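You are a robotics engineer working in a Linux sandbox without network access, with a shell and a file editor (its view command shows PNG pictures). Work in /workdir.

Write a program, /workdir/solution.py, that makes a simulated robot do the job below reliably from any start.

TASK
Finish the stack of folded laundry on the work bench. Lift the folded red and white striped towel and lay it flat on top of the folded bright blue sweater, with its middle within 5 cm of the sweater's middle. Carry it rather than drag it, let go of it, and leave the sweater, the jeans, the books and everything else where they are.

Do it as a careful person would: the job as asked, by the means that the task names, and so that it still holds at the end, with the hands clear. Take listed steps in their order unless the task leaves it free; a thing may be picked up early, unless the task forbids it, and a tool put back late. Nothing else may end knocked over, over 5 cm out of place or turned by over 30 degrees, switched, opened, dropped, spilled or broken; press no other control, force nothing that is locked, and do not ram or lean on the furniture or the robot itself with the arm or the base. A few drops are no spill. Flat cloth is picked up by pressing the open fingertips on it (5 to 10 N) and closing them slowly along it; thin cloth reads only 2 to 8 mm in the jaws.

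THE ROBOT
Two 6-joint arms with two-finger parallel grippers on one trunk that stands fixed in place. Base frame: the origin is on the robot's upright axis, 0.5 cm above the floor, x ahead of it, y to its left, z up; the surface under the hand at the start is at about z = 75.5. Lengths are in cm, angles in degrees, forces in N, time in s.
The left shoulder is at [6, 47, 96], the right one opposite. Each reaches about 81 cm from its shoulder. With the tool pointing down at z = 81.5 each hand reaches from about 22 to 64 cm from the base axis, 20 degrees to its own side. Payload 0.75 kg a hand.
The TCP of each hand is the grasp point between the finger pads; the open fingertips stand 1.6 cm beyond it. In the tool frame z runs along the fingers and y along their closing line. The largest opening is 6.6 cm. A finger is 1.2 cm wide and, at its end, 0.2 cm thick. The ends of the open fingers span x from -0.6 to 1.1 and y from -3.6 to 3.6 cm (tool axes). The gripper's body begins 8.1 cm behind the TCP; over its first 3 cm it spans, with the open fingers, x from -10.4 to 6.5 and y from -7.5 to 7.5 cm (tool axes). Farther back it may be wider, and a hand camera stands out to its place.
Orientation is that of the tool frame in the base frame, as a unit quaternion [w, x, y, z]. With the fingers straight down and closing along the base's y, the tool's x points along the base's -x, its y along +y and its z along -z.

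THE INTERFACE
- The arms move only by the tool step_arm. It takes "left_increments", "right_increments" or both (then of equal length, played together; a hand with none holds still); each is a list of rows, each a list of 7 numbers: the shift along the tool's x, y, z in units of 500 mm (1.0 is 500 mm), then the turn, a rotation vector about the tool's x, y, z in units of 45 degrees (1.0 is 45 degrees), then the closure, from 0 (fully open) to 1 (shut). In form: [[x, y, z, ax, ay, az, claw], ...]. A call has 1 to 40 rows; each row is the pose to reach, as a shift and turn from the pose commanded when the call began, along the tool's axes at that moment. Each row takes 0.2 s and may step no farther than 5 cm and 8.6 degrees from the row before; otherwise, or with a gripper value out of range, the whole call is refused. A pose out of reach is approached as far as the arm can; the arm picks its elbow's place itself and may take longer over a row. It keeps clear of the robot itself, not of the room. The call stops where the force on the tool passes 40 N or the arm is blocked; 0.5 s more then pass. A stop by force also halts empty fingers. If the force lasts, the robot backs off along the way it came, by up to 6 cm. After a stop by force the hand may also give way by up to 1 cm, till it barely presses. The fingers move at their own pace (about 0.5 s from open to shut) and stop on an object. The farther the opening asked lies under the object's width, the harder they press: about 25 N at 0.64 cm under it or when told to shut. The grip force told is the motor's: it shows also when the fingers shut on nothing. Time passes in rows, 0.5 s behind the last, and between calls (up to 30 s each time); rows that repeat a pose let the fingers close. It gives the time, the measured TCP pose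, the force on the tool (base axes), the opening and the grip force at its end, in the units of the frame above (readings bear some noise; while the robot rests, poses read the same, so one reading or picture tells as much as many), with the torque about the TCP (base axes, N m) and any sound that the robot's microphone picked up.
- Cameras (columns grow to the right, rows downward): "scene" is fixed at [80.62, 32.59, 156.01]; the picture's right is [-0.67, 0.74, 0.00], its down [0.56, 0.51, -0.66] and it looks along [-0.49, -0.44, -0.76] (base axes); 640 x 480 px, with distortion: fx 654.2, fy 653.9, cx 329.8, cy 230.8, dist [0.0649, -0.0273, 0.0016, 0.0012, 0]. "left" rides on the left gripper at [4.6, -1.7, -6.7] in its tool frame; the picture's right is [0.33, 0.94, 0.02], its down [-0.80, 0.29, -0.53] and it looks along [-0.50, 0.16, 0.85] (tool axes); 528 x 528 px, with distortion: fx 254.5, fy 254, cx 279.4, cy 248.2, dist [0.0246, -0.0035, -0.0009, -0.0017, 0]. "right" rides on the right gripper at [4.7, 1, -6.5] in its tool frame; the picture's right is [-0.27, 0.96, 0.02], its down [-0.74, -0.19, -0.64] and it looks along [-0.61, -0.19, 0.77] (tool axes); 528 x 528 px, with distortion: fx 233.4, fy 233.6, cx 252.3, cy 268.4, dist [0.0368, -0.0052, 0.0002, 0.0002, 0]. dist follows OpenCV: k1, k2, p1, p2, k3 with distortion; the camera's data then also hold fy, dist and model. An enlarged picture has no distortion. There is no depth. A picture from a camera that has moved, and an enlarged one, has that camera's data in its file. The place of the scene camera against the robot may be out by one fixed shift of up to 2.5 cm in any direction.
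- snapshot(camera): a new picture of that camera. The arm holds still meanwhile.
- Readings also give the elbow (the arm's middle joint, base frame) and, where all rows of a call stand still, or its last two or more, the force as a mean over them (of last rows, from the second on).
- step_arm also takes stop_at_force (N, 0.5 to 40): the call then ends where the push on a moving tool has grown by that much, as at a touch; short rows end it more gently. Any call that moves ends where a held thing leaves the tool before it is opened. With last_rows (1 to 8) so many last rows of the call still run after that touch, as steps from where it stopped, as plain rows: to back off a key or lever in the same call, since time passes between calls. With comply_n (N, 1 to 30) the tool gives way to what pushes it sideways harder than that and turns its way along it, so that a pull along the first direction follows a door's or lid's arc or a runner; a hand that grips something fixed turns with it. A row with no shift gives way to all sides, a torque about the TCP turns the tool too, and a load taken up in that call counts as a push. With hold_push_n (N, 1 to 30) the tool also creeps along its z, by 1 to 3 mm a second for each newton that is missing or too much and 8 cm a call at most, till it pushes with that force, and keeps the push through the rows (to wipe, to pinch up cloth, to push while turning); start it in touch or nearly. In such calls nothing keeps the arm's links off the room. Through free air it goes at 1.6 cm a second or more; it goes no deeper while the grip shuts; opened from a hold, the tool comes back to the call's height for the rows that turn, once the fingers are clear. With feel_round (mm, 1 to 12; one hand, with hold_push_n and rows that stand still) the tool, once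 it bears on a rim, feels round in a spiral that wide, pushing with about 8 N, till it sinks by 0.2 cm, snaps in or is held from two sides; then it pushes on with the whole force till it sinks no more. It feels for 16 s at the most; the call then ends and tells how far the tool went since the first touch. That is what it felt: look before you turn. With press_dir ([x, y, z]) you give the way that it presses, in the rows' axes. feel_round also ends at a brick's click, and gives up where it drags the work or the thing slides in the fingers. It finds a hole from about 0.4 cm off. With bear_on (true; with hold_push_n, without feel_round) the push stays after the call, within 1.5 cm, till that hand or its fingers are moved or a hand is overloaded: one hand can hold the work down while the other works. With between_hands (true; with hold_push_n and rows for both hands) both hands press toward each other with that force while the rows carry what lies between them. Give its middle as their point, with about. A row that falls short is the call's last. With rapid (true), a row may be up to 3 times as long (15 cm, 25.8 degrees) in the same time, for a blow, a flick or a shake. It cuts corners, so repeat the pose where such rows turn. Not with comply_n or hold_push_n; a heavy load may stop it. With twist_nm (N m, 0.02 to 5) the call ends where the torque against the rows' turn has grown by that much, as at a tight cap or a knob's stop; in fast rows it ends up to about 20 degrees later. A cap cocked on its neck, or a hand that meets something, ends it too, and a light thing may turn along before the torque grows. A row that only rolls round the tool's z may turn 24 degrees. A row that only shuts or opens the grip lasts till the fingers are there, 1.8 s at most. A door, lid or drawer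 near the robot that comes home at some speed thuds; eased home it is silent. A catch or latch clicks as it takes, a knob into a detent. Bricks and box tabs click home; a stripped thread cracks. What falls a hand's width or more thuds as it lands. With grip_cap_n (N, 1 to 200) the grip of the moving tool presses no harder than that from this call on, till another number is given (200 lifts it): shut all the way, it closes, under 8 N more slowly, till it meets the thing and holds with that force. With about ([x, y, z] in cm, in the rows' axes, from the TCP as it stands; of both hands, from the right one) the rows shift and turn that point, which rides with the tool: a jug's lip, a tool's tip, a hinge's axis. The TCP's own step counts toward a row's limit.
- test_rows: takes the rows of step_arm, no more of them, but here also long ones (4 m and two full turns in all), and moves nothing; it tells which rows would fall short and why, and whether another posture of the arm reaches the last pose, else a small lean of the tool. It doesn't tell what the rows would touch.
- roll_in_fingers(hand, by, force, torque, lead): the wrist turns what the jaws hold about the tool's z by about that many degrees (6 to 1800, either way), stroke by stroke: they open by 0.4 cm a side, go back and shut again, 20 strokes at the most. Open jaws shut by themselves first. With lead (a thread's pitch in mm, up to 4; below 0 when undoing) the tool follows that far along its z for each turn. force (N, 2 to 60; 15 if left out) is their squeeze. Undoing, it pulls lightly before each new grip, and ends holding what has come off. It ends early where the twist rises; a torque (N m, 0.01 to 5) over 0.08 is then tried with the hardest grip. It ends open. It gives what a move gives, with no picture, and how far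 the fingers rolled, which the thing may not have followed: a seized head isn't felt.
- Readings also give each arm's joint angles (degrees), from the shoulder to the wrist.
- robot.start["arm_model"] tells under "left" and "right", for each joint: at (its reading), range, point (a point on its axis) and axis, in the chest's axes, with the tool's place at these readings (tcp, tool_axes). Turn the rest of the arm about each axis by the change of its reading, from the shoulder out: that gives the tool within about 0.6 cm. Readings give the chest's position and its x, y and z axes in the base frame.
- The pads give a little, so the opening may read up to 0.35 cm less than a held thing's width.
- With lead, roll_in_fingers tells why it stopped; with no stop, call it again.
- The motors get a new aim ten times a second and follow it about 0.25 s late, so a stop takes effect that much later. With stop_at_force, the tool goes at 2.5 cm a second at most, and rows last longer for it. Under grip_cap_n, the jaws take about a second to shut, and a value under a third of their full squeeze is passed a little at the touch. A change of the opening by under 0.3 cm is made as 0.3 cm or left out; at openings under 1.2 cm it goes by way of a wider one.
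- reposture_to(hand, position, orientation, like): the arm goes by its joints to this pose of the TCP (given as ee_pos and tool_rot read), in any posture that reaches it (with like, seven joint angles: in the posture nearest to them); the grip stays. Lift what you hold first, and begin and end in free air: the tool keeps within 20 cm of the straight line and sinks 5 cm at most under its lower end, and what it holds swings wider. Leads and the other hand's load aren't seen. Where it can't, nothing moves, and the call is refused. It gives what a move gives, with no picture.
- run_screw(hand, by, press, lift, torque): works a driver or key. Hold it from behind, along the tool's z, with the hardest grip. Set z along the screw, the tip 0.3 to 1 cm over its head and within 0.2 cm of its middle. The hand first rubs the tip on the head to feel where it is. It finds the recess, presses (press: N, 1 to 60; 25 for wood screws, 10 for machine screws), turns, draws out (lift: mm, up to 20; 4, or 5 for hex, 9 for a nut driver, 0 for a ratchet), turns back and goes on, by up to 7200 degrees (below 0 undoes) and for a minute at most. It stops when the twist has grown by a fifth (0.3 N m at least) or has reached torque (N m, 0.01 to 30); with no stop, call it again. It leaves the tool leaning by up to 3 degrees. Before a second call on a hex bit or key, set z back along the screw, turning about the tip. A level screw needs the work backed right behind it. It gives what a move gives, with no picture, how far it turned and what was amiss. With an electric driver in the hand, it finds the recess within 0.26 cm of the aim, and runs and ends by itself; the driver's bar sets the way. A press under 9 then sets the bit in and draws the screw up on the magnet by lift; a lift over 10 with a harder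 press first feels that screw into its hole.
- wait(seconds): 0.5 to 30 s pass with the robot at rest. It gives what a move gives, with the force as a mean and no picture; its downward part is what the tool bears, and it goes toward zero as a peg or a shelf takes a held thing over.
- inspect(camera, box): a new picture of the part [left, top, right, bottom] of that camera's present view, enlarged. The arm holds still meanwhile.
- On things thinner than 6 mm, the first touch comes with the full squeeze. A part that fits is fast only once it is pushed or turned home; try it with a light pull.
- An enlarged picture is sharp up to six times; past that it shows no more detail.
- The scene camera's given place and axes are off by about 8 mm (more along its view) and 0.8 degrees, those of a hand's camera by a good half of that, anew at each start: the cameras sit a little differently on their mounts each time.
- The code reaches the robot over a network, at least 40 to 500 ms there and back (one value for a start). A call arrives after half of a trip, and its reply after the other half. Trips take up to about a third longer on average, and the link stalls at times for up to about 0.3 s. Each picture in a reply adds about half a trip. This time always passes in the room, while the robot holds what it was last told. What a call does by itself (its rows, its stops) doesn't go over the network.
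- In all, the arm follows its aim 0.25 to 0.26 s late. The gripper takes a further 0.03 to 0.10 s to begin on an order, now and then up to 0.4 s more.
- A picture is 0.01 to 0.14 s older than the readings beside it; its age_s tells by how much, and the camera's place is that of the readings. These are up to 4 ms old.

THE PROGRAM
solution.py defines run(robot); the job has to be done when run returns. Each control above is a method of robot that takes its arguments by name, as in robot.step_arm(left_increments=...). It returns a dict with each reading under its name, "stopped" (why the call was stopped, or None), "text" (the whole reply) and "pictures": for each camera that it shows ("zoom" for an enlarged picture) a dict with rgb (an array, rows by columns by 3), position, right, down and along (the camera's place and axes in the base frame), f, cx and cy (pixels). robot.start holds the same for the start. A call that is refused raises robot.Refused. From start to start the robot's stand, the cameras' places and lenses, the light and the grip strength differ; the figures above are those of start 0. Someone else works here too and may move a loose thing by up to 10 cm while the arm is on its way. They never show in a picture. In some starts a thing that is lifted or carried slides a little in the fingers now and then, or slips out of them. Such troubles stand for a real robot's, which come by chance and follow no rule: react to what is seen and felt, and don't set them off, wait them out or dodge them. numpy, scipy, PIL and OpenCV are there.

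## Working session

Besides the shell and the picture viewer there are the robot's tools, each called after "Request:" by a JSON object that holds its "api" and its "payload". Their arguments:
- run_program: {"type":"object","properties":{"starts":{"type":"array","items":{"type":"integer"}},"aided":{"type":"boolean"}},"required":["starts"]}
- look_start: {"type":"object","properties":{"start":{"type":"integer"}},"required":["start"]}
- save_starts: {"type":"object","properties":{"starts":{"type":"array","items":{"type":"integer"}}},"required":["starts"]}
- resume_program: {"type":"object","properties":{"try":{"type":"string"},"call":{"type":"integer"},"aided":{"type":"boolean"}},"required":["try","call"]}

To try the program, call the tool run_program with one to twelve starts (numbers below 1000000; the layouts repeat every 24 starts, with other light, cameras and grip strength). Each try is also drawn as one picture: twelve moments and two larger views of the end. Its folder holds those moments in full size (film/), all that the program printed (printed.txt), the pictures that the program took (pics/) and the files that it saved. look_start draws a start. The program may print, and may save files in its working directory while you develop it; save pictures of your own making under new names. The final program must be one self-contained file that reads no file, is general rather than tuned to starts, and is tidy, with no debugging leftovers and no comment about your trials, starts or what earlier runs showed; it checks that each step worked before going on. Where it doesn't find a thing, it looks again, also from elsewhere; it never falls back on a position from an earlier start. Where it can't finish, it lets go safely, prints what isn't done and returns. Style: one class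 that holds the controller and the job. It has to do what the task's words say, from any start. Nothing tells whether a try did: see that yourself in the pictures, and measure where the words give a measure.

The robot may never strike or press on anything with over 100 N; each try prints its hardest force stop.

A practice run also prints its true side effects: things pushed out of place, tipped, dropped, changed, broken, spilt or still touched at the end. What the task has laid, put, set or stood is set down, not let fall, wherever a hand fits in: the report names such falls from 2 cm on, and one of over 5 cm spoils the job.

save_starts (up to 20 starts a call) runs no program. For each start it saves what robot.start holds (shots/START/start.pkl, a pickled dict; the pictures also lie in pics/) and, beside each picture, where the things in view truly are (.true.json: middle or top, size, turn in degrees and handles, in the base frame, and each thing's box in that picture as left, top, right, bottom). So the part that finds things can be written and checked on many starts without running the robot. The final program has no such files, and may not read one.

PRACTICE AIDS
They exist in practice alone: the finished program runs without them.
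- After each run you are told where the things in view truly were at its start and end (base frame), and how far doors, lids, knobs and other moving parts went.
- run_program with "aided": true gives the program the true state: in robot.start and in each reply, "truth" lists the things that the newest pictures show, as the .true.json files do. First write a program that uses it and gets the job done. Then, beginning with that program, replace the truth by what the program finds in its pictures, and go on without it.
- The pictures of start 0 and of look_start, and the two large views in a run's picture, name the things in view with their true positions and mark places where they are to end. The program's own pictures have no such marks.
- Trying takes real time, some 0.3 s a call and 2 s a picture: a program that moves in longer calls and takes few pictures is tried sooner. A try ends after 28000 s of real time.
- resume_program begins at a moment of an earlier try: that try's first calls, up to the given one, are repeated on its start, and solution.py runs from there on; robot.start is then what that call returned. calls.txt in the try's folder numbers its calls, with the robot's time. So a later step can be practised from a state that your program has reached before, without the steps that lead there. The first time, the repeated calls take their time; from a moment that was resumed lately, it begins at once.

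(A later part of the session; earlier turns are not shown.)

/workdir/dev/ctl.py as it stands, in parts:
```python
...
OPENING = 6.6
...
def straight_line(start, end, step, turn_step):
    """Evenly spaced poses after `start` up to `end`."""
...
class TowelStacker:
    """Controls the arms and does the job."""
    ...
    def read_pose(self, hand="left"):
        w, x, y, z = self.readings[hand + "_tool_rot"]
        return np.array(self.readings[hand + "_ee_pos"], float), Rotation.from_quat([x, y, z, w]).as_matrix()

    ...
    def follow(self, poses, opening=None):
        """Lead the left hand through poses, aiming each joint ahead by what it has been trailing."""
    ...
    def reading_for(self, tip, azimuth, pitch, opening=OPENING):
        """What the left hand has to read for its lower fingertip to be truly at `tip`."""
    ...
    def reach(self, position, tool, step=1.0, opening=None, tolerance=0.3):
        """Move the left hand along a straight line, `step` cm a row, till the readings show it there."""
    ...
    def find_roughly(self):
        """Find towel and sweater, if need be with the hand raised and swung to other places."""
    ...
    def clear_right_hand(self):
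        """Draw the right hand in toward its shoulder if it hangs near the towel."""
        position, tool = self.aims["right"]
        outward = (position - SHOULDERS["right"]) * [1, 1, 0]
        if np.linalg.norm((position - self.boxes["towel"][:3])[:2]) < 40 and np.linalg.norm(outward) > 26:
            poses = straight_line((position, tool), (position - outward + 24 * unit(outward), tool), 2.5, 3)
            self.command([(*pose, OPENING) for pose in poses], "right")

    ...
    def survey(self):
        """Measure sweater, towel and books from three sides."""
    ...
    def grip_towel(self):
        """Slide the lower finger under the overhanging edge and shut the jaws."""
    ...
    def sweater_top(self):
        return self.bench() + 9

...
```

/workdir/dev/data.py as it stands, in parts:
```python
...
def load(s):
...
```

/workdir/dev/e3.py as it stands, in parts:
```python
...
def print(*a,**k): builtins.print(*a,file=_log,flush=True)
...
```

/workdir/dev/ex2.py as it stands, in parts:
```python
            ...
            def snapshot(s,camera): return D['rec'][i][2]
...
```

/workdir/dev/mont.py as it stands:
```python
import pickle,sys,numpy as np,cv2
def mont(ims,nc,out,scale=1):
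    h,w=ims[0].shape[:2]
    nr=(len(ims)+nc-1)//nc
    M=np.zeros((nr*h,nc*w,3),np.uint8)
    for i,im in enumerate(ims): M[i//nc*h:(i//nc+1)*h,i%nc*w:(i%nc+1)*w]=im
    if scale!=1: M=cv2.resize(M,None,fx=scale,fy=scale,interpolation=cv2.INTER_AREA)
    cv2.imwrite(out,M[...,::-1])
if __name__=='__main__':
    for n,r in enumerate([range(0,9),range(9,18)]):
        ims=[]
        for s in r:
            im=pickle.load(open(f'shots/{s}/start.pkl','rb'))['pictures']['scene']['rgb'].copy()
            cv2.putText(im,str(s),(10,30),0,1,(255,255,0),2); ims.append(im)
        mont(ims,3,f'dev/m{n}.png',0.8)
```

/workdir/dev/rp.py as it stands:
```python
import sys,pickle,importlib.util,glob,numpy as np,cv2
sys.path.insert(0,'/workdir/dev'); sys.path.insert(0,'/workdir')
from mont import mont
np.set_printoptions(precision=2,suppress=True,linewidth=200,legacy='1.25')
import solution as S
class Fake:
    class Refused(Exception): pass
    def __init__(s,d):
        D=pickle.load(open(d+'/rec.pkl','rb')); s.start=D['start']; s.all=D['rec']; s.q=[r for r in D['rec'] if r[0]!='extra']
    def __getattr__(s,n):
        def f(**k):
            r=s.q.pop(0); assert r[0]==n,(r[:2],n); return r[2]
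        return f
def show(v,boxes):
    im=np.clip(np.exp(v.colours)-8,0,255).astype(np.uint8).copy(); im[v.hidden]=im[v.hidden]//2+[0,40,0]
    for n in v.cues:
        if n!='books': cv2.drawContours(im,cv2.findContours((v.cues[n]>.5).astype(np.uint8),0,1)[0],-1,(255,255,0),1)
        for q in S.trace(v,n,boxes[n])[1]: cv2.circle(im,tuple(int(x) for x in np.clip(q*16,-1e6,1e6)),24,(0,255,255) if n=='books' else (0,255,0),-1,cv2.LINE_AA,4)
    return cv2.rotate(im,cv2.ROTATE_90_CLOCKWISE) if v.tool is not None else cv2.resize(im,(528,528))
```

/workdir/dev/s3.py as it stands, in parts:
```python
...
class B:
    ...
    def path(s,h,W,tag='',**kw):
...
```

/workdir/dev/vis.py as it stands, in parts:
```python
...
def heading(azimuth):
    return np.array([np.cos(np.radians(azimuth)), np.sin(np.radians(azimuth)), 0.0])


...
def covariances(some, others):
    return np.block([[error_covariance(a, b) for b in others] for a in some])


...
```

View /workdir/dev/v.png

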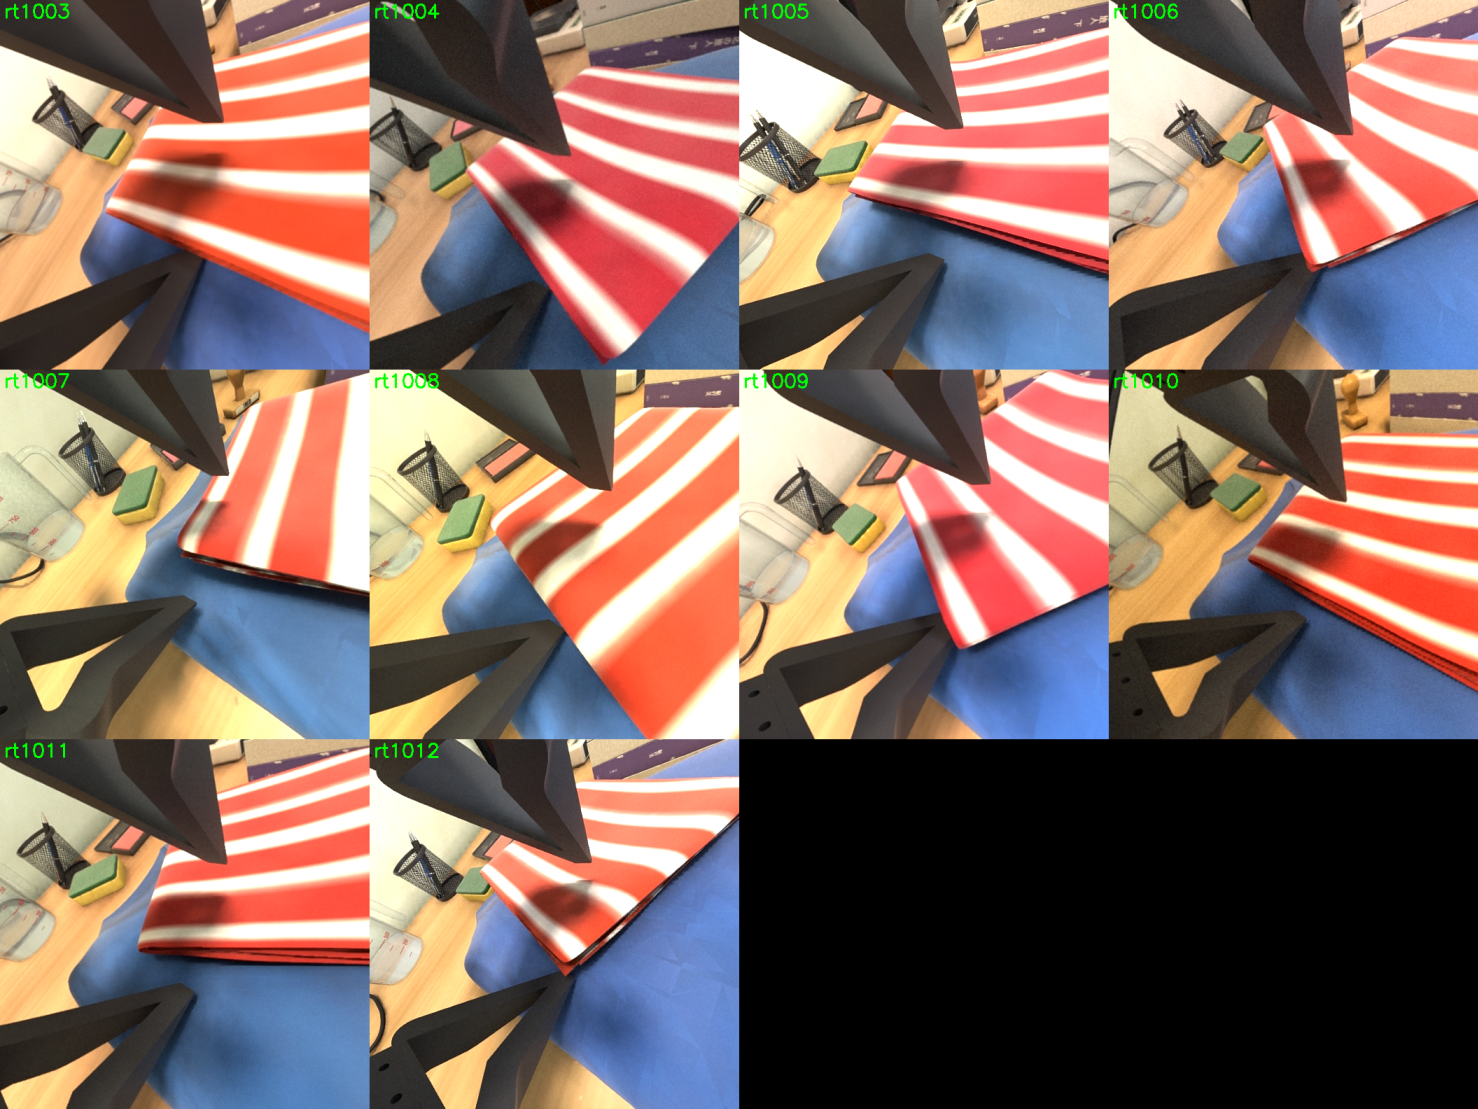

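```bash
cd /workdir && cp solution.py dev/sol013.py; tail -16 runs/012_start38/calls.txt | cut -c1-100; grep lay_towel runs/012_start38/log.txt | cut -c1-70; grep lay_towel runs/012_start39/log.txt | cut -c1-70; tail -20 runs/012_start39/calls.txt | cut -c1-60 | grep step_arm
cat > solution.py <<'E'
import numpy as np
from scipy.spatial.transform import Rotation
def run(robot):
    w,x,y,z=robot.start['left_tool_rot']; R=Rotation.from_quat([x,y,z,w]).as_matrix()
    f=R[:,2]*[1,1,0]; f/=np.linalg.norm(f)
    def tell(tag,o):
        p=robot.snapshot(camera='left')
        print(tag,o['left_ee_pos'],o['left_width'],[(t['centre'],t.get('tilt')) for t in p['truth'] if t['name'] in('folded tea towel','folded sweater')])
    def go(tag,pts):
        tell(tag,robot.step_arm(left_increments=[[*((-b*f+[0,0,h])@R/50),0,0,0,c] for b,h,c in pts]))
    tell('start',robot.start)
    go('brisk',[(3,0.6,0)]*2)
    go('up',[(0,i,0) for i in range(1,6)])
E
```

```text
25 37.5 s step_arm
26 37.5 s snapshot
27 39.1 s step_arm
28 39.2 s snapshot
29 41.2 s step_arm
30 41.2 s snapshot
31 43.4 s step_arm
32 43.5 s snapshot
33 44.9 s step_arm
34 45.0 s snapshot
35 46.8 s step_arm
36 46.8 s snapshot
37 48.8 s step_arm
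38 48.9 s snapshot
39 51.3 s step_arm
40 51.4 s snapshot
37.5 lay_towel/reach [50.58, 28.72, 91.17] F [-6.  1.  6.] w 1.02 
39.1 lay_towel/reach [50.54, 27.99, 91.77] F [-2.  1. -9.] w 3.01 
41.2 lay_towel/reach [50.49, 26.48, 91.98] F [-1.  1. -9.] w 4.8 
43.4 lay_towel/reach [49.81, 24.93, 90.64] F [-16.   4.   1.] w 6.59 
44.9 lay_towel/reach [50.04, 25.52, 90.1] F [ 4. -2.  6.] w 6.59 
46.8 lay_towel/reach [49.66, 27.69, 90.56] F [17. -5. -5.] w 6.59 
48.8 lay_towel/reach [49.26, 28.38, 100.82] F [-1. -1. -9.] w 6.59 
38.2 lay_towel/reach [47.48, 26.97, 89.67] F [-13.   4.   7.] w 1.09 
39.3 lay_towel/reach [47.62, 26.97, 89.1] F [-12.   3.   7.] w 1.16 
41.2 lay_towel/reach [47.49, 26.49, 89.92] F [-2.  2. -9.] w 2.97 
43.5 lay_towel/reach [47.57, 25.4, 90.22] F [-0.  2. -9.] w 4.79 
46.0 lay_towel/reach [47.85, 24.14, 89.57] F [-14.   5.   1.] w 6.6 
47.8 lay_towel/reach [47.72, 24.81, 88.63] F [ 4. -2.  7.] w 6.57 
49.9 lay_towel/reach [47.72, 26.63, 89.56] F [16. -5. -5.] w 6.6 
52.0 lay_towel/reach [47.61, 27.92, 99.51] F [ 0. -2. -8.] w 6.6 
24 39.3 s step_arm
26 41.2 s step_arm
28 43.5 s step_arm
30 46.0 s step_arm
32 47.8 s step_arm
34 49.9 s step_arm
36 52.0 s step_arm
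38 54.8 s step_arm
40 56.6 s step_arm
42 58.2 s step_arm
```

Request:
{"api": "resume_program", "payload": {"try": "012_start38", "call": 33, "aided": true}}

```text
start 38: the program ran to its end; ended at 48 s after 5 calls; force stops 0; side effects: none; picture: runs/014_start38/film.png
truly, at the start (base frame, cm): folded tea towel middle [54.2, -5.7, 89.5], turned -134.0 degrees; folded sweater middle [51.6, 19.9, 82.6], turned -84.0 degrees; fabric mist bottle middle [59.8, -73.1, 119.8], turned -94.0 degrees; spray trigger middle [67.1, -84.0, 107.1], turned to -0.0 degrees (shut 0.0, open 20.0); crease spray bottle middle [67.4, -88.3, 97.4], turned -98.0 degrees; eject key middle [70.2, -65.1, 91.1], slid to -0.0 (shut 0.0, open 0.8); bandage roll middle [62.7, -94.6, 90.6], turned -82.0 degrees; spray head middle [67.5, -87.7, 100.0], turned -98.0 degrees; radio volume dial middle [73.8, -64.8, 103.3], turned to 0.0 degrees (shut 0.0, open 270.0); boxed cassette middle [69.1, -76.9, 118.4], turned -174.0 degrees; sanitiser spray bottle middle [68.1, -95.1, 97.3], turned -104.0 degrees; boxed cassette middle [70.8, -76.6, 118.4], turned -174.0 degrees; spray trigger middle [59.5, -76.4, 128.2], turned to -0.0 degrees (shut 0.0, open 20.0); radio cassette player middle [77.8, -72.4, 99.6], turned -84.0 degrees; cassette tray middle [77.4, -68.6, 92.7], slid to 0.03 (shut 0.0, open 8.6); spray head middle [59.7, -74.1, 122.0], turned -94.0 degrees
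truly, at the end (base frame, cm): folded tea towel middle [49.2, 20.6, 86.8], turned -130.0 degrees; folded sweater middle [51.5, 20.7, 82.4], turned -84.0 degrees; folded jeans middle [52.0, 15.9, 78.2], turned -84.0 degrees; fabric mist bottle middle [59.8, -73.1, 119.8], turned -94.0 degrees; spray trigger middle [67.1, -84.0, 107.1], turned to -0.0 degrees (shut 0.0, open 20.0); crease spray bottle middle [67.4, -88.3, 97.4], turned -98.0 degrees; eject key middle [70.2, -65.1, 91.1], slid to -0.0 (shut 0.0, open 0.8); bandage roll middle [62.7, -94.6, 90.6], turned -82.0 degrees; spray head middle [67.5, -87.7, 100.0], turned -98.0 degrees; radio volume dial middle [73.8, -64.8, 103.3], turned to 0.0 degrees (shut 0.0, open 270.0); boxed cassette middle [69.1, -76.9, 118.4], turned -174.0 degrees; sanitiser spray bottle middle [68.1, -95.1, 97.3], turned -104.0 degrees; left bench drawer middle [45.9, 46.0, 65.1], slid to 0.0 (shut 0.0, open 32.0); boxed cassette middle [70.8, -76.6, 118.4], turned -174.0 degrees; spray trigger middle [59.5, -76.4, 128.2], turned to -0.0 degrees (shut 0.0, open 20.0); sponge middle [79.0, 22.6, 78.2]
truly, parts that move: spray trigger turns from 0 (shut) to 20 (open) degrees: -0 at the start, -0 to -0 on the way, -0 at the end; eject key slides from 0 (shut) to 8 (open) mm: -0 at the start, -0 to -0 on the way, -0 at the end; radio volume dial turns from 0 (shut) to 270 (open) degrees: 0 at the start, 0 to 0 on the way, 0 at the end; spray trigger turns from 0 (shut) to 20 (open) degrees: -0 at the start, -0 to -0 on the way, -0 at the end; cassette tray slides from 0 (shut) to 86 (open) mm: 0.3 at the start, 0.3 to 0.3 on the way, 0.3 at the end; spray trigger turns from 0 (shut) to 20 (open) degrees: -0 at the start, -0 to -0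 on the way, -0 at the end; right bench drawer slides from 0 (shut) to 320 (open) mm: 0 at the start, 0 to 0 on the way, 0 at the end; left bench drawer slides from 0 (shut) to 320 (open) mm: 0 at the start, 0 to 0 on the way, 0 at the end
start [50.02, 25.54, 90.07] 6.59 [([49.3, 18.2, 87.0], 4), ([51.6, 19.9, 82.6], 0)]
brisk [49.7, 28.47, 89.34] 6.56 [([49.1, 20.6, 86.8], 3), ([51.5, 20.7, 82.4], 4)]
up [49.34, 28.71, 93.29] 6.59 [([49.2, 20.6, 86.8], 3), ([51.5, 20.7, 82.4], 4)]
```

Request:
{"api": "resume_program", "payload": {"try": "012_start39", "call": 32, "aided": true}}

```text
start 39: the program ran to its end; ended at 51 s after 5 calls; force stops 0; side effects: none; picture: runs/015_start39/film.png
truly, at the start (base frame, cm): folded tea towel middle [51.7, -7.1, 89.5], turned 123.0 degrees; folded sweater middle [49.9, 19.2, 82.6], turned -84.0 degrees; folded jeans middle [50.4, 15.2, 78.2], turned -84.0 degrees; book middle [52.9, -7.7, 87.1], turned 8.0 degrees; book middle [52.9, -7.7, 84.1], turned 6.0 degrees; book middle [52.9, -7.7, 81.1], turned -174.0 degrees; book middle [52.9, -7.7, 78.1], turned 6.0 degrees; recipe card middle [40.4, -36.4, 76.8], turned -52.0 degrees
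truly, at the end (base frame, cm): folded tea towel middle [48.0, 19.0, 86.9], turned 136.0 degrees; folded sweater middle [49.7, 21.4, 81.9], turned -84.0 degrees; folded jeans middle [50.4, 15.2, 78.2], turned -84.0 degrees; left bench drawer middle [44.0, 45.2, 65.1], slid to 0.0 (shut 0.0, open 32.0); sponge middle [78.4, 21.2, 78.3]; book middle [52.9, -7.7, 87.1], turned 8.0 degrees; book middle [52.9, -7.7, 84.1], turned 6.0 degrees; book middle [52.9, -7.7, 81.1], turned -174.0 degrees; book middle [52.9, -7.7, 78.1], turned 6.0 degrees; handkerchief middle [37.9, 65.0, 76.7], its own corners [[24.1, 76.1, 76.7], [27.0, 51.4, 76.8], [51.6, 54.2, 76.7], [48.9, 78.7, 76.9]], 100% lying open; recipe card middle [40.4, -36.4, 76.8], turned -52.0 degrees; pen middle [89.7, 24.9, 82.9], turned -88.0 degrees
truly, parts that move: right bench drawer slides from 0 (shut) to 320 (open) mm: 0 at the start, 0 to 0 on the way, 0 at the end; disc player open catch slides from 0 (shut) to 6 (open) mm: -0 at the start, -0 to -0 on the way, -0 at the end; disc player lid turns from 0 (shut) to 100 (open) degrees: 0.1 at the start, 0.1 to 0.1 on the way, 0.1 at the end; left bench drawer slides from 0 (shut) to 320 (open) mm: 0 at the start, 0 to 0 on the way, 0 at the end
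start [47.73, 24.83, 88.63] 6.57 [([48.3, 16.5, 86.8], 3), ([49.9, 19.2, 82.6], 0)]
brisk [47.41, 27.8, 88.31] 6.57 [([48.1, 18.7, 87.3], 5), ([49.7, 21.2, 81.9], 8)]
up [46.94, 28.09, 92.22] 6.6 [([48.1, 19.0, 86.9], 3), ([49.7, 21.4, 81.9], 5)]
```

```bash
cd /workdir
cat > dev/mkexp.py <<'E'
import sys,os,pickle,base64,importlib.util,numpy as np
from types import SimpleNamespace as NS
states={}
for a in sys.argv[2:]:
    d,c=a.split(':'); c=int(c); f=f'dev/st_{d}_{c}.pkl'
    if not os.path.exists(f):
        sp=importlib.util.spec_from_file_location('m',f'runs/{d}/solution.py'); S=importlib.util.module_from_spec(sp); sp.loader.exec_module(S)
        D=pickle.load(open(f'runs/{d}/rec.pkl','rb')); q=[r for r in D['rec'][:c] if r[0]!='extra']
        class End(BaseException): pass
        class F:
            start=D['start']
            class Refused(Exception): pass
            def __getattr__(s,n):
                def g(**k):
                    if not q: raise End
                    r=q.pop(0); assert r[0]==n; return r[2]
                return g
        j=S.TowelStacker(F()); keep={}; fo=j.command
        def command(*a): fo(*a); keep['opening']=j.opening
        j.command=command; lt=j.lay_towel
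        def lay(*a): keep['lay']=a; lt(*a)
        j.lay_towel=lay
        try: j.run()
        except End: pass
        slim=lambda v: NS(**{k:getattr(v,k) for k in('pivot','tool','jacobian','error')})
        pickle.dump((j.readings['t'],dict(aims=j.aims,trails=j.trails,boxes=j.boxes,camera_shift=j.camera_shift,shift_score=j.shift_score,readings={k:v for k,v in j.readings.items() if k not in('pictures','truth','text')},views=[slim(v) for v in j.views],overview=slim(j.overview),**keep)),open(f,'wb'))
    t,s=pickle.load(open(f,'rb')); states[t]=s
src=open('dev/vis.py').read()+open('dev/ctl.py').read()+f'''
import pickle,base64
np.set_printoptions(precision=1,suppress=True)
STATES=pickle.loads(base64.b64decode({base64.b64encode(pickle.dumps(states))!r}))
def run(robot):
    j=TowelStacker(robot); vars(j).update(STATES[min(STATES,key=lambda t:abs(t-robot.start['t']))])
    def tell(tag):
        p=robot.snapshot(camera='left'); o=j.readings
        print(tag,o['left_ee_pos'],o['left_width'],np.array(o['left_ft_force']).round(),*[(t['name'][7:10],t['centre'],t.get('tilt')) for t in p['truth'] if t['name'] in('folded tea towel','folded sweater')])
    experiment(j,tell)
'''+open(sys.argv[1]).read()
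open('solution.py','w').write(src)
E
cat > dev/x1.py <<'E'
def experiment(j,tell):
    tip,az=j.lay
    def pose(back,height,pitch=58,opening=OPENING):
        return j.reading_for(np.r_[tip[:2],j.sweater_top()+height]-back*heading(az),az,pitch,opening)
    tell('start')
    j.follow(straight_line(j.read_pose(),pose(1.5,1.1),0.4,3)); tell('slow')
    j.follow(straight_line(j.read_pose(),pose(2.0,1.1,66),0.4,3)); tell('66')
    j.follow(straight_line(j.read_pose(),pose(2.5,1.1,74),0.4,3)); tell('74')
    j.follow([pose(5,1.3,74)]); tell('brisk')
    j.follow(straight_line(j.read_pose(),pose(5,3,74),0.6,3)); tell('up')
    j.follow(straight_line(j.read_pose(),pose(5,6,74),0.6,3)); tell('up')
E
python dev/mkexp.py dev/x1.py 012_start38:31 012_start39:30
```

```text
(no output)
```

Request:
{"api": "resume_program", "payload": {"try": "012_start38", "call": 31, "aided": true}}

```text
start 38: the program ran to its end; ended at 52 s after 13 calls; force stops 0; side effects: none; picture: runs/016_start38/film.png
truly, at the start (base frame, cm): folded tea towel middle [54.2, -5.7, 89.5], turned -134.0 degrees; folded sweater middle [51.6, 19.9, 82.6], turned -84.0 degrees; fabric mist bottle middle [59.8, -73.1, 119.8], turned -94.0 degrees; spray trigger middle [67.1, -84.0, 107.1], turned to -0.0 degrees (shut 0.0, open 20.0); crease spray bottle middle [67.4, -88.3, 97.4], turned -98.0 degrees; eject key middle [70.2, -65.1, 91.1], slid to -0.0 (shut 0.0, open 0.8); bandage roll middle [62.7, -94.6, 90.6], turned -82.0 degrees; spray head middle [67.5, -87.7, 100.0], turned -98.0 degrees; radio volume dial middle [73.8, -64.8, 103.3], turned to 0.0 degrees (shut 0.0, open 270.0); boxed cassette middle [69.1, -76.9, 118.4], turned -174.0 degrees; sanitiser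 spray bottle middle [68.1, -95.1, 97.3], turned -104.0 degrees; boxed cassette middle [70.8, -76.6, 118.4], turned -174.0 degrees; spray trigger middle [59.5, -76.4, 128.2], turned to -0.0 degrees (shut 0.0, open 20.0); radio cassette player middle [77.8, -72.4, 99.6], turned -84.0 degrees; cassette tray middle [77.4, -68.6, 92.7], slid to 0.03 (shut 0.0, open 8.6); spray head middle [59.7, -74.1, 122.0], turned -94.0 degrees
truly, at the end (base frame, cm): folded tea towel middle [49.2, 19.1, 86.3], turned -130.0 degrees; folded sweater middle [51.6, 19.9, 82.6], turned -84.0 degrees; folded jeans middle [52.0, 15.9, 78.2], turned -84.0 degrees; fabric mist bottle middle [59.8, -73.1, 119.8], turned -94.0 degrees; spray trigger middle [67.1, -84.0, 107.1], turned to -0.0 degrees (shut 0.0, open 20.0); crease spray bottle middle [67.4, -88.3, 97.4], turned -98.0 degrees; eject key middle [70.2, -65.1, 91.1], slid to -0.0 (shut 0.0, open 0.8); bandage roll middle [62.7, -94.6, 90.6], turned -82.0 degrees; spray head middle [67.5, -87.7, 100.0], turned -98.0 degrees; radio volume dial middle [73.8, -64.8, 103.3], turned to 0.0 degrees (shut 0.0, open 270.0); boxed cassette middle [69.1, -76.9, 118.4], turned -174.0 degrees; sanitiser spray bottle middle [68.1, -95.1, 97.3], turned -104.0 degrees; boxed cassette middle [70.8, -76.6, 118.4], turned -174.0 degrees; spray trigger middle [59.5, -76.4, 128.2], turned to -0.0 degrees (shut 0.0, open 20.0); radio cassette player middle [77.8, -72.4, 99.6], turned -84.0 degrees; left bench drawer middle [45.9, 46.0, 65.1], slid to 0.0 (shut 0.0, open 32.0)
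truly, parts that move: spray trigger turns from 0 (shut) to 20 (open) degrees: -0 at the start, -0 to -0 on the way, -0 at the end; eject key slides from 0 (shut) to 8 (open) mm: -0 at the start, -0 to -0 on the way, -0 at the end; radio volume dial turns from 0 (shut) to 270 (open) degrees: 0 at the start, 0 to 0 on the way, 0 at the end; spray trigger turns from 0 (shut) to 20 (open) degrees: -0 at the start, -0 to -0 on the way, -0 at the end; cassette tray slides from 0 (shut) to 86 (open) mm: 0.3 at the start, 0.3 to 0.3 on the way, 0.3 at the end; spray trigger turns from 0 (shut) to 20 (open) degrees: -0 at the start, -0 to -0 on the way, -0 at the end; right bench drawer slides from 0 (shut) to 320 (open) mm: 0 at the start, 0 to 0 on the way, 0 at the end; left bench drawer slides from 0 (shut) to 320 (open) mm: 0 at the start, 0 to 0 on the way, 0 at the end
start [49.81, 24.93, 90.64] 6.59 [-16.   4.   1.] ('tea', [49.2, 17.9, 87.5], 7) ('swe', [51.6, 19.9, 82.6], 0)
slow [50.16, 25.89, 91.14] 6.59 [18. -6. -5.] ('tea', [49.4, 18.5, 87.6], 8) ('swe', [51.6, 19.9, 82.6], 0)
66 [49.62, 25.9, 90.38] 6.59 [-18.   5.  -1.] ('tea', [49.2, 18.9, 87.5], 7) ('swe', [51.6, 19.9, 82.6], 0)
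74 [49.48, 25.9, 89.77] 6.59 [-17.   6.  -1.] ('tea', [49.3, 19.0, 87.3], 6) ('swe', [51.6, 19.9, 82.6], 0)
brisk [49.23, 28.38, 90.01] 6.59 [18. -6. -3.] ('tea', [49.2, 19.1, 86.3], 0) ('swe', [51.6, 19.9, 82.6], 0)
up [49.4, 28.28, 92.09] 6.59 [-1. -1. -9.] ('tea', [49.2, 19.1, 86.3], 0) ('swe', [51.6, 19.9, 82.6], 0)
up [49.14, 28.31, 94.83] 6.59 [ -1.   0. -10.] ('tea', [49.2, 19.1, 86.3], 0) ('swe', [51.6, 19.9, 82.6], 0)
```

Request:
{"api": "resume_program", "payload": {"try": "012_start39", "call": 30, "aided": true}}

```text
start 39: the program ran to its end; ended at 57 s after 13 calls; force stops 0; side effects: none; picture: runs/017_start39/film.png
truly, at the start (base frame, cm): folded tea towel middle [51.7, -7.1, 89.5], turned 123.0 degrees; folded sweater middle [49.9, 19.2, 82.6], turned -84.0 degrees; folded jeans middle [50.4, 15.2, 78.2], turned -84.0 degrees; book middle [52.9, -7.7, 87.1], turned 8.0 degrees; book middle [52.9, -7.7, 84.1], turned 6.0 degrees; book middle [52.9, -7.7, 81.1], turned -174.0 degrees; book middle [52.9, -7.7, 78.1], turned 6.0 degrees; recipe card middle [40.4, -36.4, 76.8], turned -52.0 degrees
truly, at the end (base frame, cm): folded tea towel middle [48.4, 17.0, 86.3], turned 136.0 degrees; folded sweater middle [49.9, 19.2, 82.6], turned -84.0 degrees; folded jeans middle [50.4, 15.2, 78.2], turned -84.0 degrees; left bench drawer middle [44.0, 45.2, 65.1], slid to 0.0 (shut 0.0, open 32.0); sponge middle [78.4, 21.2, 78.3]; book middle [52.9, -7.7, 87.1], turned 8.0 degrees; book middle [52.9, -7.7, 84.1], turned 6.0 degrees; book middle [52.9, -7.7, 81.1], turned -174.0 degrees; book middle [52.9, -7.7, 78.1], turned 6.0 degrees; handkerchief middle [37.9, 65.0, 76.7], its own corners [[24.1, 76.1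, 76.7], [27.0, 51.4, 76.8], [51.6, 54.2, 76.7], [48.9, 78.7, 76.9]], 100% lying open; recipe card middle [40.4, -36.4, 76.8], turned -52.0 degrees; pen middle [89.7, 24.9, 82.9], turned -88.0 degrees
truly, parts that move: right bench drawer slides from 0 (shut) to 320 (open) mm: 0 at the start, 0 to 0 on the way, 0 at the end; disc player open catch slides from 0 (shut) to 6 (open) mm: -0 at the start, -0 to -0 on the way, -0 at the end; disc player lid turns from 0 (shut) to 100 (open) degrees: 0.1 at the start, 0.1 to 0.1 on the way, 0.1 at the end; left bench drawer slides from 0 (shut) to 320 (open) mm: 0 at the start, 0 to 0 on the way, 0 at the end
start [47.85, 24.14, 89.57] 6.6 [-14.   5.   1.] ('tea', [48.4, 16.3, 87.5], 7) ('swe', [49.9, 19.2, 82.6], 0)
slow [47.89, 25.13, 89.63] 6.6 [15. -6. -6.] ('tea', [48.4, 16.8, 87.3], 5) ('swe', [49.9, 19.2, 82.6], 0)
66 [47.91, 24.94, 89.39] 6.6 [-15.   6.  -2.] ('tea', [48.4, 16.9, 87.3], 5) ('swe', [49.9, 19.2, 82.6], 0)
74 [47.89, 25.02, 89.08] 6.6 [-15.   6.  -1.] ('tea', [48.4, 16.9, 87.1], 4) ('swe', [49.9, 19.2, 82.6], 0)
brisk [47.25, 27.83, 89.22] 6.6 [16. -7. -3.] ('tea', [48.4, 17.0, 86.3], 0) ('swe', [49.9, 19.2, 82.6], 0)
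up [47.53, 27.62, 90.56] 6.6 [-2.  0. -9.] ('tea', [48.4, 17.0, 86.3], 0) ('swe', [49.9, 19.2, 82.6], 0)
up [47.57, 27.3, 93.94] 6.6 [ -1.   0. -10.] ('tea', [48.4, 17.0, 86.3], 0) ('swe', [49.9, 19.2, 82.6], 0)
```

```bash
cd /workdir && cat > dev/x1.py <<'E'
def experiment(j,tell):
    tip,az=j.lay
    def pose(back,height,pitch=58,opening=OPENING):
        return j.reading_for(np.r_[tip[:2],j.sweater_top()+height]-back*heading(az),az,pitch,opening)
    j.follow([pose(3.7,1.4)]); tell('brisk')
    j.follow(straight_line(j.read_pose(),pose(4,6),0.6,3)); tell('up')
E
python dev/mkexp.py dev/x1.py 012_start38:31 012_start39:30
```

```text
(no output)
```

Request:
{"api": "resume_program", "payload": {"try": "012_start38", "call": 31, "aided": true}}

```text
start 38: the program ran to its end; ended at 47 s after 4 calls; force stops 0; side effects: tea towel is still touched; picture: runs/018_start38/film.png
truly, at the start (base frame, cm): folded tea towel middle [54.2, -5.7, 89.5], turned -134.0 degrees; folded sweater middle [51.6, 19.9, 82.6], turned -84.0 degrees; fabric mist bottle middle [59.8, -73.1, 119.8], turned -94.0 degrees; spray trigger middle [67.1, -84.0, 107.1], turned to -0.0 degrees (shut 0.0, open 20.0); crease spray bottle middle [67.4, -88.3, 97.4], turned -98.0 degrees; eject key middle [70.2, -65.1, 91.1], slid to -0.0 (shut 0.0, open 0.8); bandage roll middle [62.7, -94.6, 90.6], turned -82.0 degrees; spray head middle [67.5, -87.7, 100.0], turned -98.0 degrees; radio volume dial middle [73.8, -64.8, 103.3], turned to 0.0 degrees (shut 0.0, open 270.0); boxed cassette middle [69.1, -76.9, 118.4], turned -174.0 degrees; sanitiser spray bottle middle [68.1, -95.1, 97.3], turned -104.0 degrees; boxed cassette middle [70.8, -76.6, 118.4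], turned -174.0 degrees; spray trigger middle [59.5, -76.4, 128.2], turned to -0.0 degrees (shut 0.0, open 20.0); radio cassette player middle [77.8, -72.4, 99.6], turned -84.0 degrees; cassette tray middle [77.4, -68.6, 92.7], slid to 0.03 (shut 0.0, open 8.6); spray head middle [59.7, -74.1, 122.0], turned -94.0 degrees
truly, at the end (base frame, cm): folded tea towel middle [49.1, 20.7, 89.5], turned -130.0 degrees; folded sweater middle [51.6, 19.9, 82.6], turned -84.0 degrees; folded jeans middle [52.0, 15.9, 78.2], turned -84.0 degrees; fabric mist bottle middle [59.8, -73.1, 119.8], turned -94.0 degrees; spray trigger middle [67.1, -84.0, 107.1], turned to -0.0 degrees (shut 0.0, open 20.0); crease spray bottle middle [67.4, -88.3, 97.4], turned -98.0 degrees; eject key middle [70.2, -65.1, 91.1], slid to -0.0 (shut 0.0, open 0.8); bandage roll middle [62.7, -94.6, 90.6], turned -82.0 degrees; spray head middle [67.5, -87.7, 100.0], turned -98.0 degrees; radio volume dial middle [73.8, -64.8, 103.3], turned to 0.0 degrees (shut 0.0, open 270.0); boxed cassette middle [69.1, -76.9, 118.4], turned -174.0 degrees; sanitiser spray bottle middle [68.1, -95.1, 97.3], turned -104.0 degrees; boxed cassette middle [70.8, -76.6, 118.4], turned -174.0 degrees; spray trigger middle [59.5, -76.4, 128.2], turned to -0.0 degrees (shut 0.0, open 20.0); radio cassette player middle [77.8, -72.4, 99.6], turned -84.0 degrees; cassette tray middle [77.4, -68.6, 92.7], slid to 0.03 (shut 0.0, open 8.6)
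truly, parts that move: spray trigger turns from 0 (shut) to 20 (open) degrees: -0 at the start, -0 to -0 on the way, -0 at the end; eject key slides from 0 (shut) to 8 (open) mm: -0 at the start, -0 to -0 on the way, -0 at the end; radio volume dial turns from 0 (shut) to 270 (open) degrees: 0 at the start, 0 to 0 on the way, 0 at the end; spray trigger turns from 0 (shut) to 20 (open) degrees: -0 at the start, -0 to -0 on the way, -0 at the end; cassette tray slides from 0 (shut) to 86 (open) mm: 0.3 at the start, 0.3 to 0.3 on the way, 0.3 at the end; spray trigger turns from 0 (shut) to 20 (open) degrees: -0 at the start, -0 to -0 on the way, -0 at the end; radio rewind key slides from 0 (shut) to 2 (open) mm: -0 at the start, -0 to -0 on the way, -0 at the end; left bench drawer slides from 0 (shut) to 320 (open) mm: 0 at the start, 0 to 0 on the way, 0 at the end
brisk [49.92, 28.06, 91.38] 6.59 [17. -4. -4.] ('tea', [49.3, 20.6, 87.7], 8) ('swe', [51.6, 19.9, 82.6], 0)
up [49.37, 28.3, 95.87] 6.59 [ -1.  -0. -10.] ('tea', [49.1, 20.7, 89.5], 20) ('swe', [51.6, 19.9, 82.6], 0)
```

Request:
{"api": "resume_program", "payload": {"try": "012_start39", "call": 30, "aided": true}}

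```text
start 39: the program ran to its end; ended at 50 s after 4 calls; force stops 0; side effects: none; picture: runs/019_start39/film.png
truly, at the start (base frame, cm): folded tea towel middle [51.7, -7.1, 89.5], turned 123.0 degrees; folded sweater middle [49.9, 19.2, 82.6], turned -84.0 degrees; folded jeans middle [50.4, 15.2, 78.2], turned -84.0 degrees; book middle [52.9, -7.7, 87.1], turned 8.0 degrees; book middle [52.9, -7.7, 84.1], turned 6.0 degrees; book middle [52.9, -7.7, 81.1], turned -174.0 degrees; book middle [52.9, -7.7, 78.1], turned 6.0 degrees; recipe card middle [40.4, -36.4, 76.8], turned -52.0 degrees
truly, at the end (base frame, cm): folded tea towel middle [48.5, 16.5, 86.3], turned 135.0 degrees; folded sweater middle [49.9, 19.2, 82.6], turned -84.0 degrees; folded jeans middle [50.4, 15.2, 78.2], turned -84.0 degrees; left bench drawer middle [44.0, 45.2, 65.1], slid to 0.0 (shut 0.0, open 32.0); sponge middle [78.4, 21.2, 78.3]; book middle [52.9, -7.7, 87.1], turned 8.0 degrees; book middle [52.9, -7.7, 84.1], turned 6.0 degrees; book middle [52.9, -7.7, 81.1], turned -174.0 degrees; book middle [52.9, -7.7, 78.1], turned 6.0 degrees; recipe card middle [40.4, -36.4, 76.8], turned -52.0 degrees; handkerchief middle [37.9, 65.0, 76.7], its own corners [[24.1, 76.1, 76.7], [27.0, 51.4, 76.8], [51.6, 54.2, 76.7], [48.9, 78.7, 76.9]], 100% lying open; pen middle [89.7, 24.9, 82.9], turned -88.0 degrees
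truly, parts that move: left bench drawer slides from 0 (shut) to 320 (open) mm: 0 at the start, 0 to 0 on the way, 0 at the end
brisk [47.79, 27.26, 89.82] 6.6 [15. -5. -6.] ('tea', [48.5, 16.5, 86.3], 0) ('swe', [49.9, 19.2, 82.6], 0)
up [47.8, 27.64, 94.97] 6.6 [-1. -0. -9.] ('tea', [48.5, 16.5, 86.3], 0) ('swe', [49.9, 19.2, 82.6], 0)
```

```bash
cd /workdir
cp dev/sol013.py solution.py; cat > dev/t8.py <<'E'
import sys; sys.path.insert(0,'dev')
from rp import *
F=Fake('runs/013_start1011'); j=S.TowelStacker(F)
f0=S.fit
def f(views,b,n,sp):
    m=f0(views,b,n,sp)
    if len(n)==2:
        e=np.array([v.error for v in views]).ravel()
        print(b['books'][:3],round(np.degrees(b['books'][3])),b['towel'][:3],[(int(w.sum()),len(w)) for w in m.values()],round(sum((w-.2).sum() for w in m.values())),round(e@np.linalg.solve(S.covariances(views,views),e),1))
    return m
S.fit=f
j.find_roughly(); j.clear_right_hand(); j.survey()
ims=[show(v,j.boxes) for v in j.views]
try: j.grip_towel()
except Exception as e: print(e)
ims+=[show(j.views[-1],j.boxes)]
mont(ims,3,'dev/v.png',1)
E
python dev/t8.py
```

```text
[42.52 -7.73 88.82] 89 [45.26 -7.77 89.96] [(37, 48), (90, 144), (34, 48), (38, 71)] 139 0.7
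[45.18 -5.18 88.6 ] 178 [45.43 -7.95 89.75] [(36, 48), (94, 144), (34, 48), (39, 82)] 141 0.5
[42.23 -4.83 89.06] 91 [44.85 -7.39 90.22] [(36, 48), (54, 102), (34, 48), (25, 62)] 99 0.8
[ 42.52 -11.19  88.73] 90 [45.28 -7.84 89.88] [(36, 48), (55, 96), (34, 48), (52, 77)] 126 0.4
[45.33 -8.45 88.53] 0 [45.5  -7.95 89.68] [(36, 48), (61, 91), (34, 48), (59, 69)] 142 0.5
[45.33 -8.43 88.52] 180 [45.51 -7.93 89.67] [(36, 48), (60, 90), (34, 48), (59, 69)] 140 0.6
[41.33 -4.96 88.63] 99 [45.21 -7.72 89.78] [(36, 48), (42, 103), (34, 48), (23, 69)] 84 0.4
[44.68 -1.93 88.78] 6 [45.21 -7.93 89.93] [(36, 48), (35, 92), (34, 48), (25, 74)] 81 0.2
[42.53 -7.7  88.83] 89 [45.25 -7.74 89.96] [(37, 48), (95, 144), (34, 48), (33, 71)] 138 0.7
[42.44 -5.11 88.88] 90 [45.09 -7.58 90.01] [(36, 48), (58, 102), (34, 48), (30, 66)] 108 0.6
[ 42.58 -11.18  88.6 ] 90 [45.39 -7.9  89.75] [(36, 48), (54, 96), (34, 48), (53, 77)] 126 0.5
[45.44 -5.16 88.69] 178 [45.62 -7.99 89.83] [(37, 48), (97, 145), (33, 48), (83, 133)] 177 1.0
[45.32 -8.45 88.54] 0 [45.49 -7.94 89.68] [(36, 48), (61, 91), (34, 48), (59, 69)] 141 0.5
[41.28 -4.91 88.66] 99 [45.14 -7.66 89.8 ] [(36, 48), (41, 103), (34, 48), (23, 70)] 82 0.3
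[43.36 -5.15 88.06] 179 [45.5  -8.13 89.22] [(36, 48), (96, 145), (34, 48), (26, 81)] 128 0.5
[42.57 -9.37 88.13] 90 [45.47 -7.75 89.3 ] [(35, 48), (42, 130), (33, 48), (47, 78)] 99 1.8
[45.61 -5.24 88.58] 178 [45.86 -8.26 89.7 ] [(36, 48), (98, 147), (34, 48), (80, 132), (37, 48), (18, 90)] 203 1.4
[45.61 -5.23 88.62] 178 [45.87 -8.26 89.74] [(36, 48), (100, 144), (33, 48), (82, 133), (37, 48), (18, 91)] 207 1.5
[45.51 -5.25 88.48] 179 [45.79 -8.23 89.61] [(36, 48), (96, 144), (34, 48), (39, 83), (37, 48), (18, 91)] 170 1.1
[45.14 -5.34 88.63] 178 [45.39 -8.25 89.78] [(36, 48), (43, 84), (34, 48), (83, 132), (32, 48), (3, 92)] 143 1.9
[45.6  -5.26 88.63] 178 [45.85 -8.25 89.75] [(36, 48), (100, 144), (33, 48), (81, 132), (37, 48), (17, 91)] 206 1.5
[45.5  -5.26 88.52] 179 [45.78 -8.24 89.64] [(36, 48), (96, 144), (34, 48), (40, 83), (37, 48), (17, 93)] 170 1.0
towel and books do not lie as measured
```

View /workdir/dev/v.png

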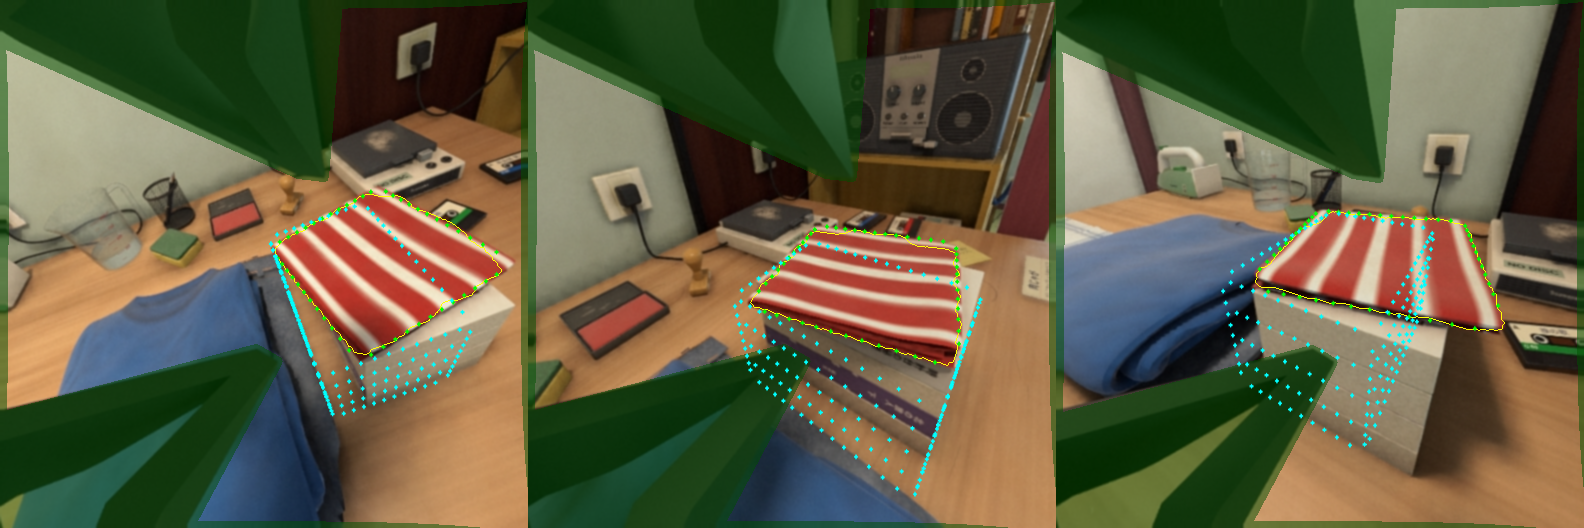

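Request:
{"api": "save_starts", "payload": {"starts": [1003,1004,1005,1006,1007,1008,1009,1010,1011,1012]}}

```text
shots/1003: start.pkl, pics/000_scene.true.json, pics/000_right.true.json, pics/000_left.true.json
shots/1004: start.pkl, pics/000_scene.true.json, pics/000_right.true.json, pics/000_left.true.json
shots/1005: start.pkl, pics/000_scene.true.json, pics/000_right.true.json, pics/000_left.true.json
shots/1006: start.pkl, pics/000_scene.true.json, pics/000_right.true.json, pics/000_left.true.json
shots/1007: start.pkl, pics/000_scene.true.json, pics/000_right.true.json, pics/000_left.true.json
shots/1008: start.pkl, pics/000_scene.true.json, pics/000_right.true.json, pics/000_left.true.json
shots/1009: start.pkl, pics/000_scene.true.json, pics/000_right.true.json, pics/000_left.true.json
shots/1010: start.pkl, pics/000_scene.true.json, pics/000_right.true.json, pics/000_left.true.json
shots/1011: start.pkl, pics/000_scene.true.json, pics/000_right.true.json, pics/000_left.true.json
shots/1012: start.pkl, pics/000_scene.true.json, pics/000_right.true.json, pics/000_left.true.json
```

```bash
cd /workdir && cat > dev/t9.py <<'E'
import sys,pickle,importlib.util,numpy as np,glob
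sys.path.insert(0,'dev')
from rp import Fake
from multiprocessing import Pool
def one(d):
    sp=importlib.util.spec_from_file_location('m',d+'/solution.py'); S=importlib.util.module_from_spec(sp); sp.loader.exec_module(S)
    j=S.TowelStacker(Fake(d)); f=j.follow; T=[]
    def g(*a): f(*a); T.append(j.trails.ravel().copy())
    j.follow=g
    try: j.run()
    except Exception: pass
    return np.array(T)
for T in Pool(2).map(one,sorted(glob.glob('runs/012_*'))): print(T.min(0).round(1),T.max(0).round(1),np.median(T,0).round(1))
E
OMP_NUM_THREADS=1 python dev/t9.py; ls shots/1003 shots/1003/pics; head -c 600 shots/1003/pics/*scene.true.json
```

```text
The towel lies 2.5 cm from the sweater's middle.
The towel lies 1.5 cm from the sweater's middle.
The towel lies 2.5 cm from the sweater's middle.
The towel lies 1.5 cm from the sweater's middle.
The towel lies 2.3 cm from the sweater's middle.
The towel lies 0.5 cm from the sweater's middle.
The towel lies 1.4 cm from the sweater's middle.
[-0.2 -0.2 -2.3  0.1 -0.6  0.2] [ 0.1  0.3 -0.9  0.6  0.2  0.6] [-0.2  0.2 -1.3  0.3 -0.1  0.6]
[-0.2 -0.1 -2.7  0.  -0.9 -0.2] [-0.   0.3 -1.3  0.7  0.2  0.7] [-0.1  0.  -1.6  0.4 -0.4  0.4]
[-0.3 -0.2 -2.1 -0.  -1.1 -0.1] [-0.   0.4 -0.6  0.9  0.1  0.9] [-0.2  0.1 -1.5  0.6 -0.5  0.2]
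[-0.5 -0.1 -1.9  0.2 -0.7 -0. ] [-0.   0.4 -1.5  0.6 -0.1  0.7] [-0.2  0.  -1.6  0.4 -0.5  0.4]
[-0.3  0.  -2.2  0.2 -0.7  0.2] [ 0.1  0.4 -0.9  0.5 -0.1  0.7] [-0.2  0.2 -1.4  0.4 -0.4  0.5]
[-0.3 -0.1 -2.5  0.2 -0.8  0.1] [ 0.2  0.2 -1.4  0.8  0.1  1. ] [-0.2  0.2 -1.5  0.6 -0.2  0.5]
[-0.3  0.  -3.   0.2 -1.  -0.1] [-0.   0.3 -1.1  0.8  1.   1.1] [-0.1  0.2 -2.   0.6 -0.2  0.7]
[-0.3 -0.2 -2.1  0.1 -0.6 -0.1] [ 0.2  0.3 -1.   0.7  0.   0.7] [-0.1  0.1 -1.3  0.4 -0.4  0.4]
shots/1003:
pics
start.pkl

shots/1003/pics:
000_left.json
000_left.png
000_left.true.json
000_right.json
000_right.png
000_right.true.json
000_scene.json
000_scene.png
000_scene.true.json
{"time_s": 0.0, "things": [{"name": "folded tea towel", "centre": [43.1, -8.2, 89.1], "size": [15.4, 16.0, 1.5], "yaw": -91.0, "tilt": 0, "foot_top_z": [88.4, 89.9], "box": [146, 276, 324, 442]}, {"name": "folded sweater", "centre": [44.7, 19.0, 82.3], "size": [29.1, 36.1, 5.7], "yaw": -90.0, "tilt": 0, "foot_top_z": [79.3, 85.4], "box": [263, 157, 548, 401]}, {"name": "book", "centre": [43.6, -9.4, 86.9], "size": [18.2, 12.8, 3.0], "yaw": -173.0, "tilt": 0, "foot_top_z": [85.4, 88.4], "box": [139, 285, 323, 465]}, {"name": "book", "centre": [43.6, -9.4, 83.9], "size": [18.2, 12.8, 3.0], "yaw"
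```

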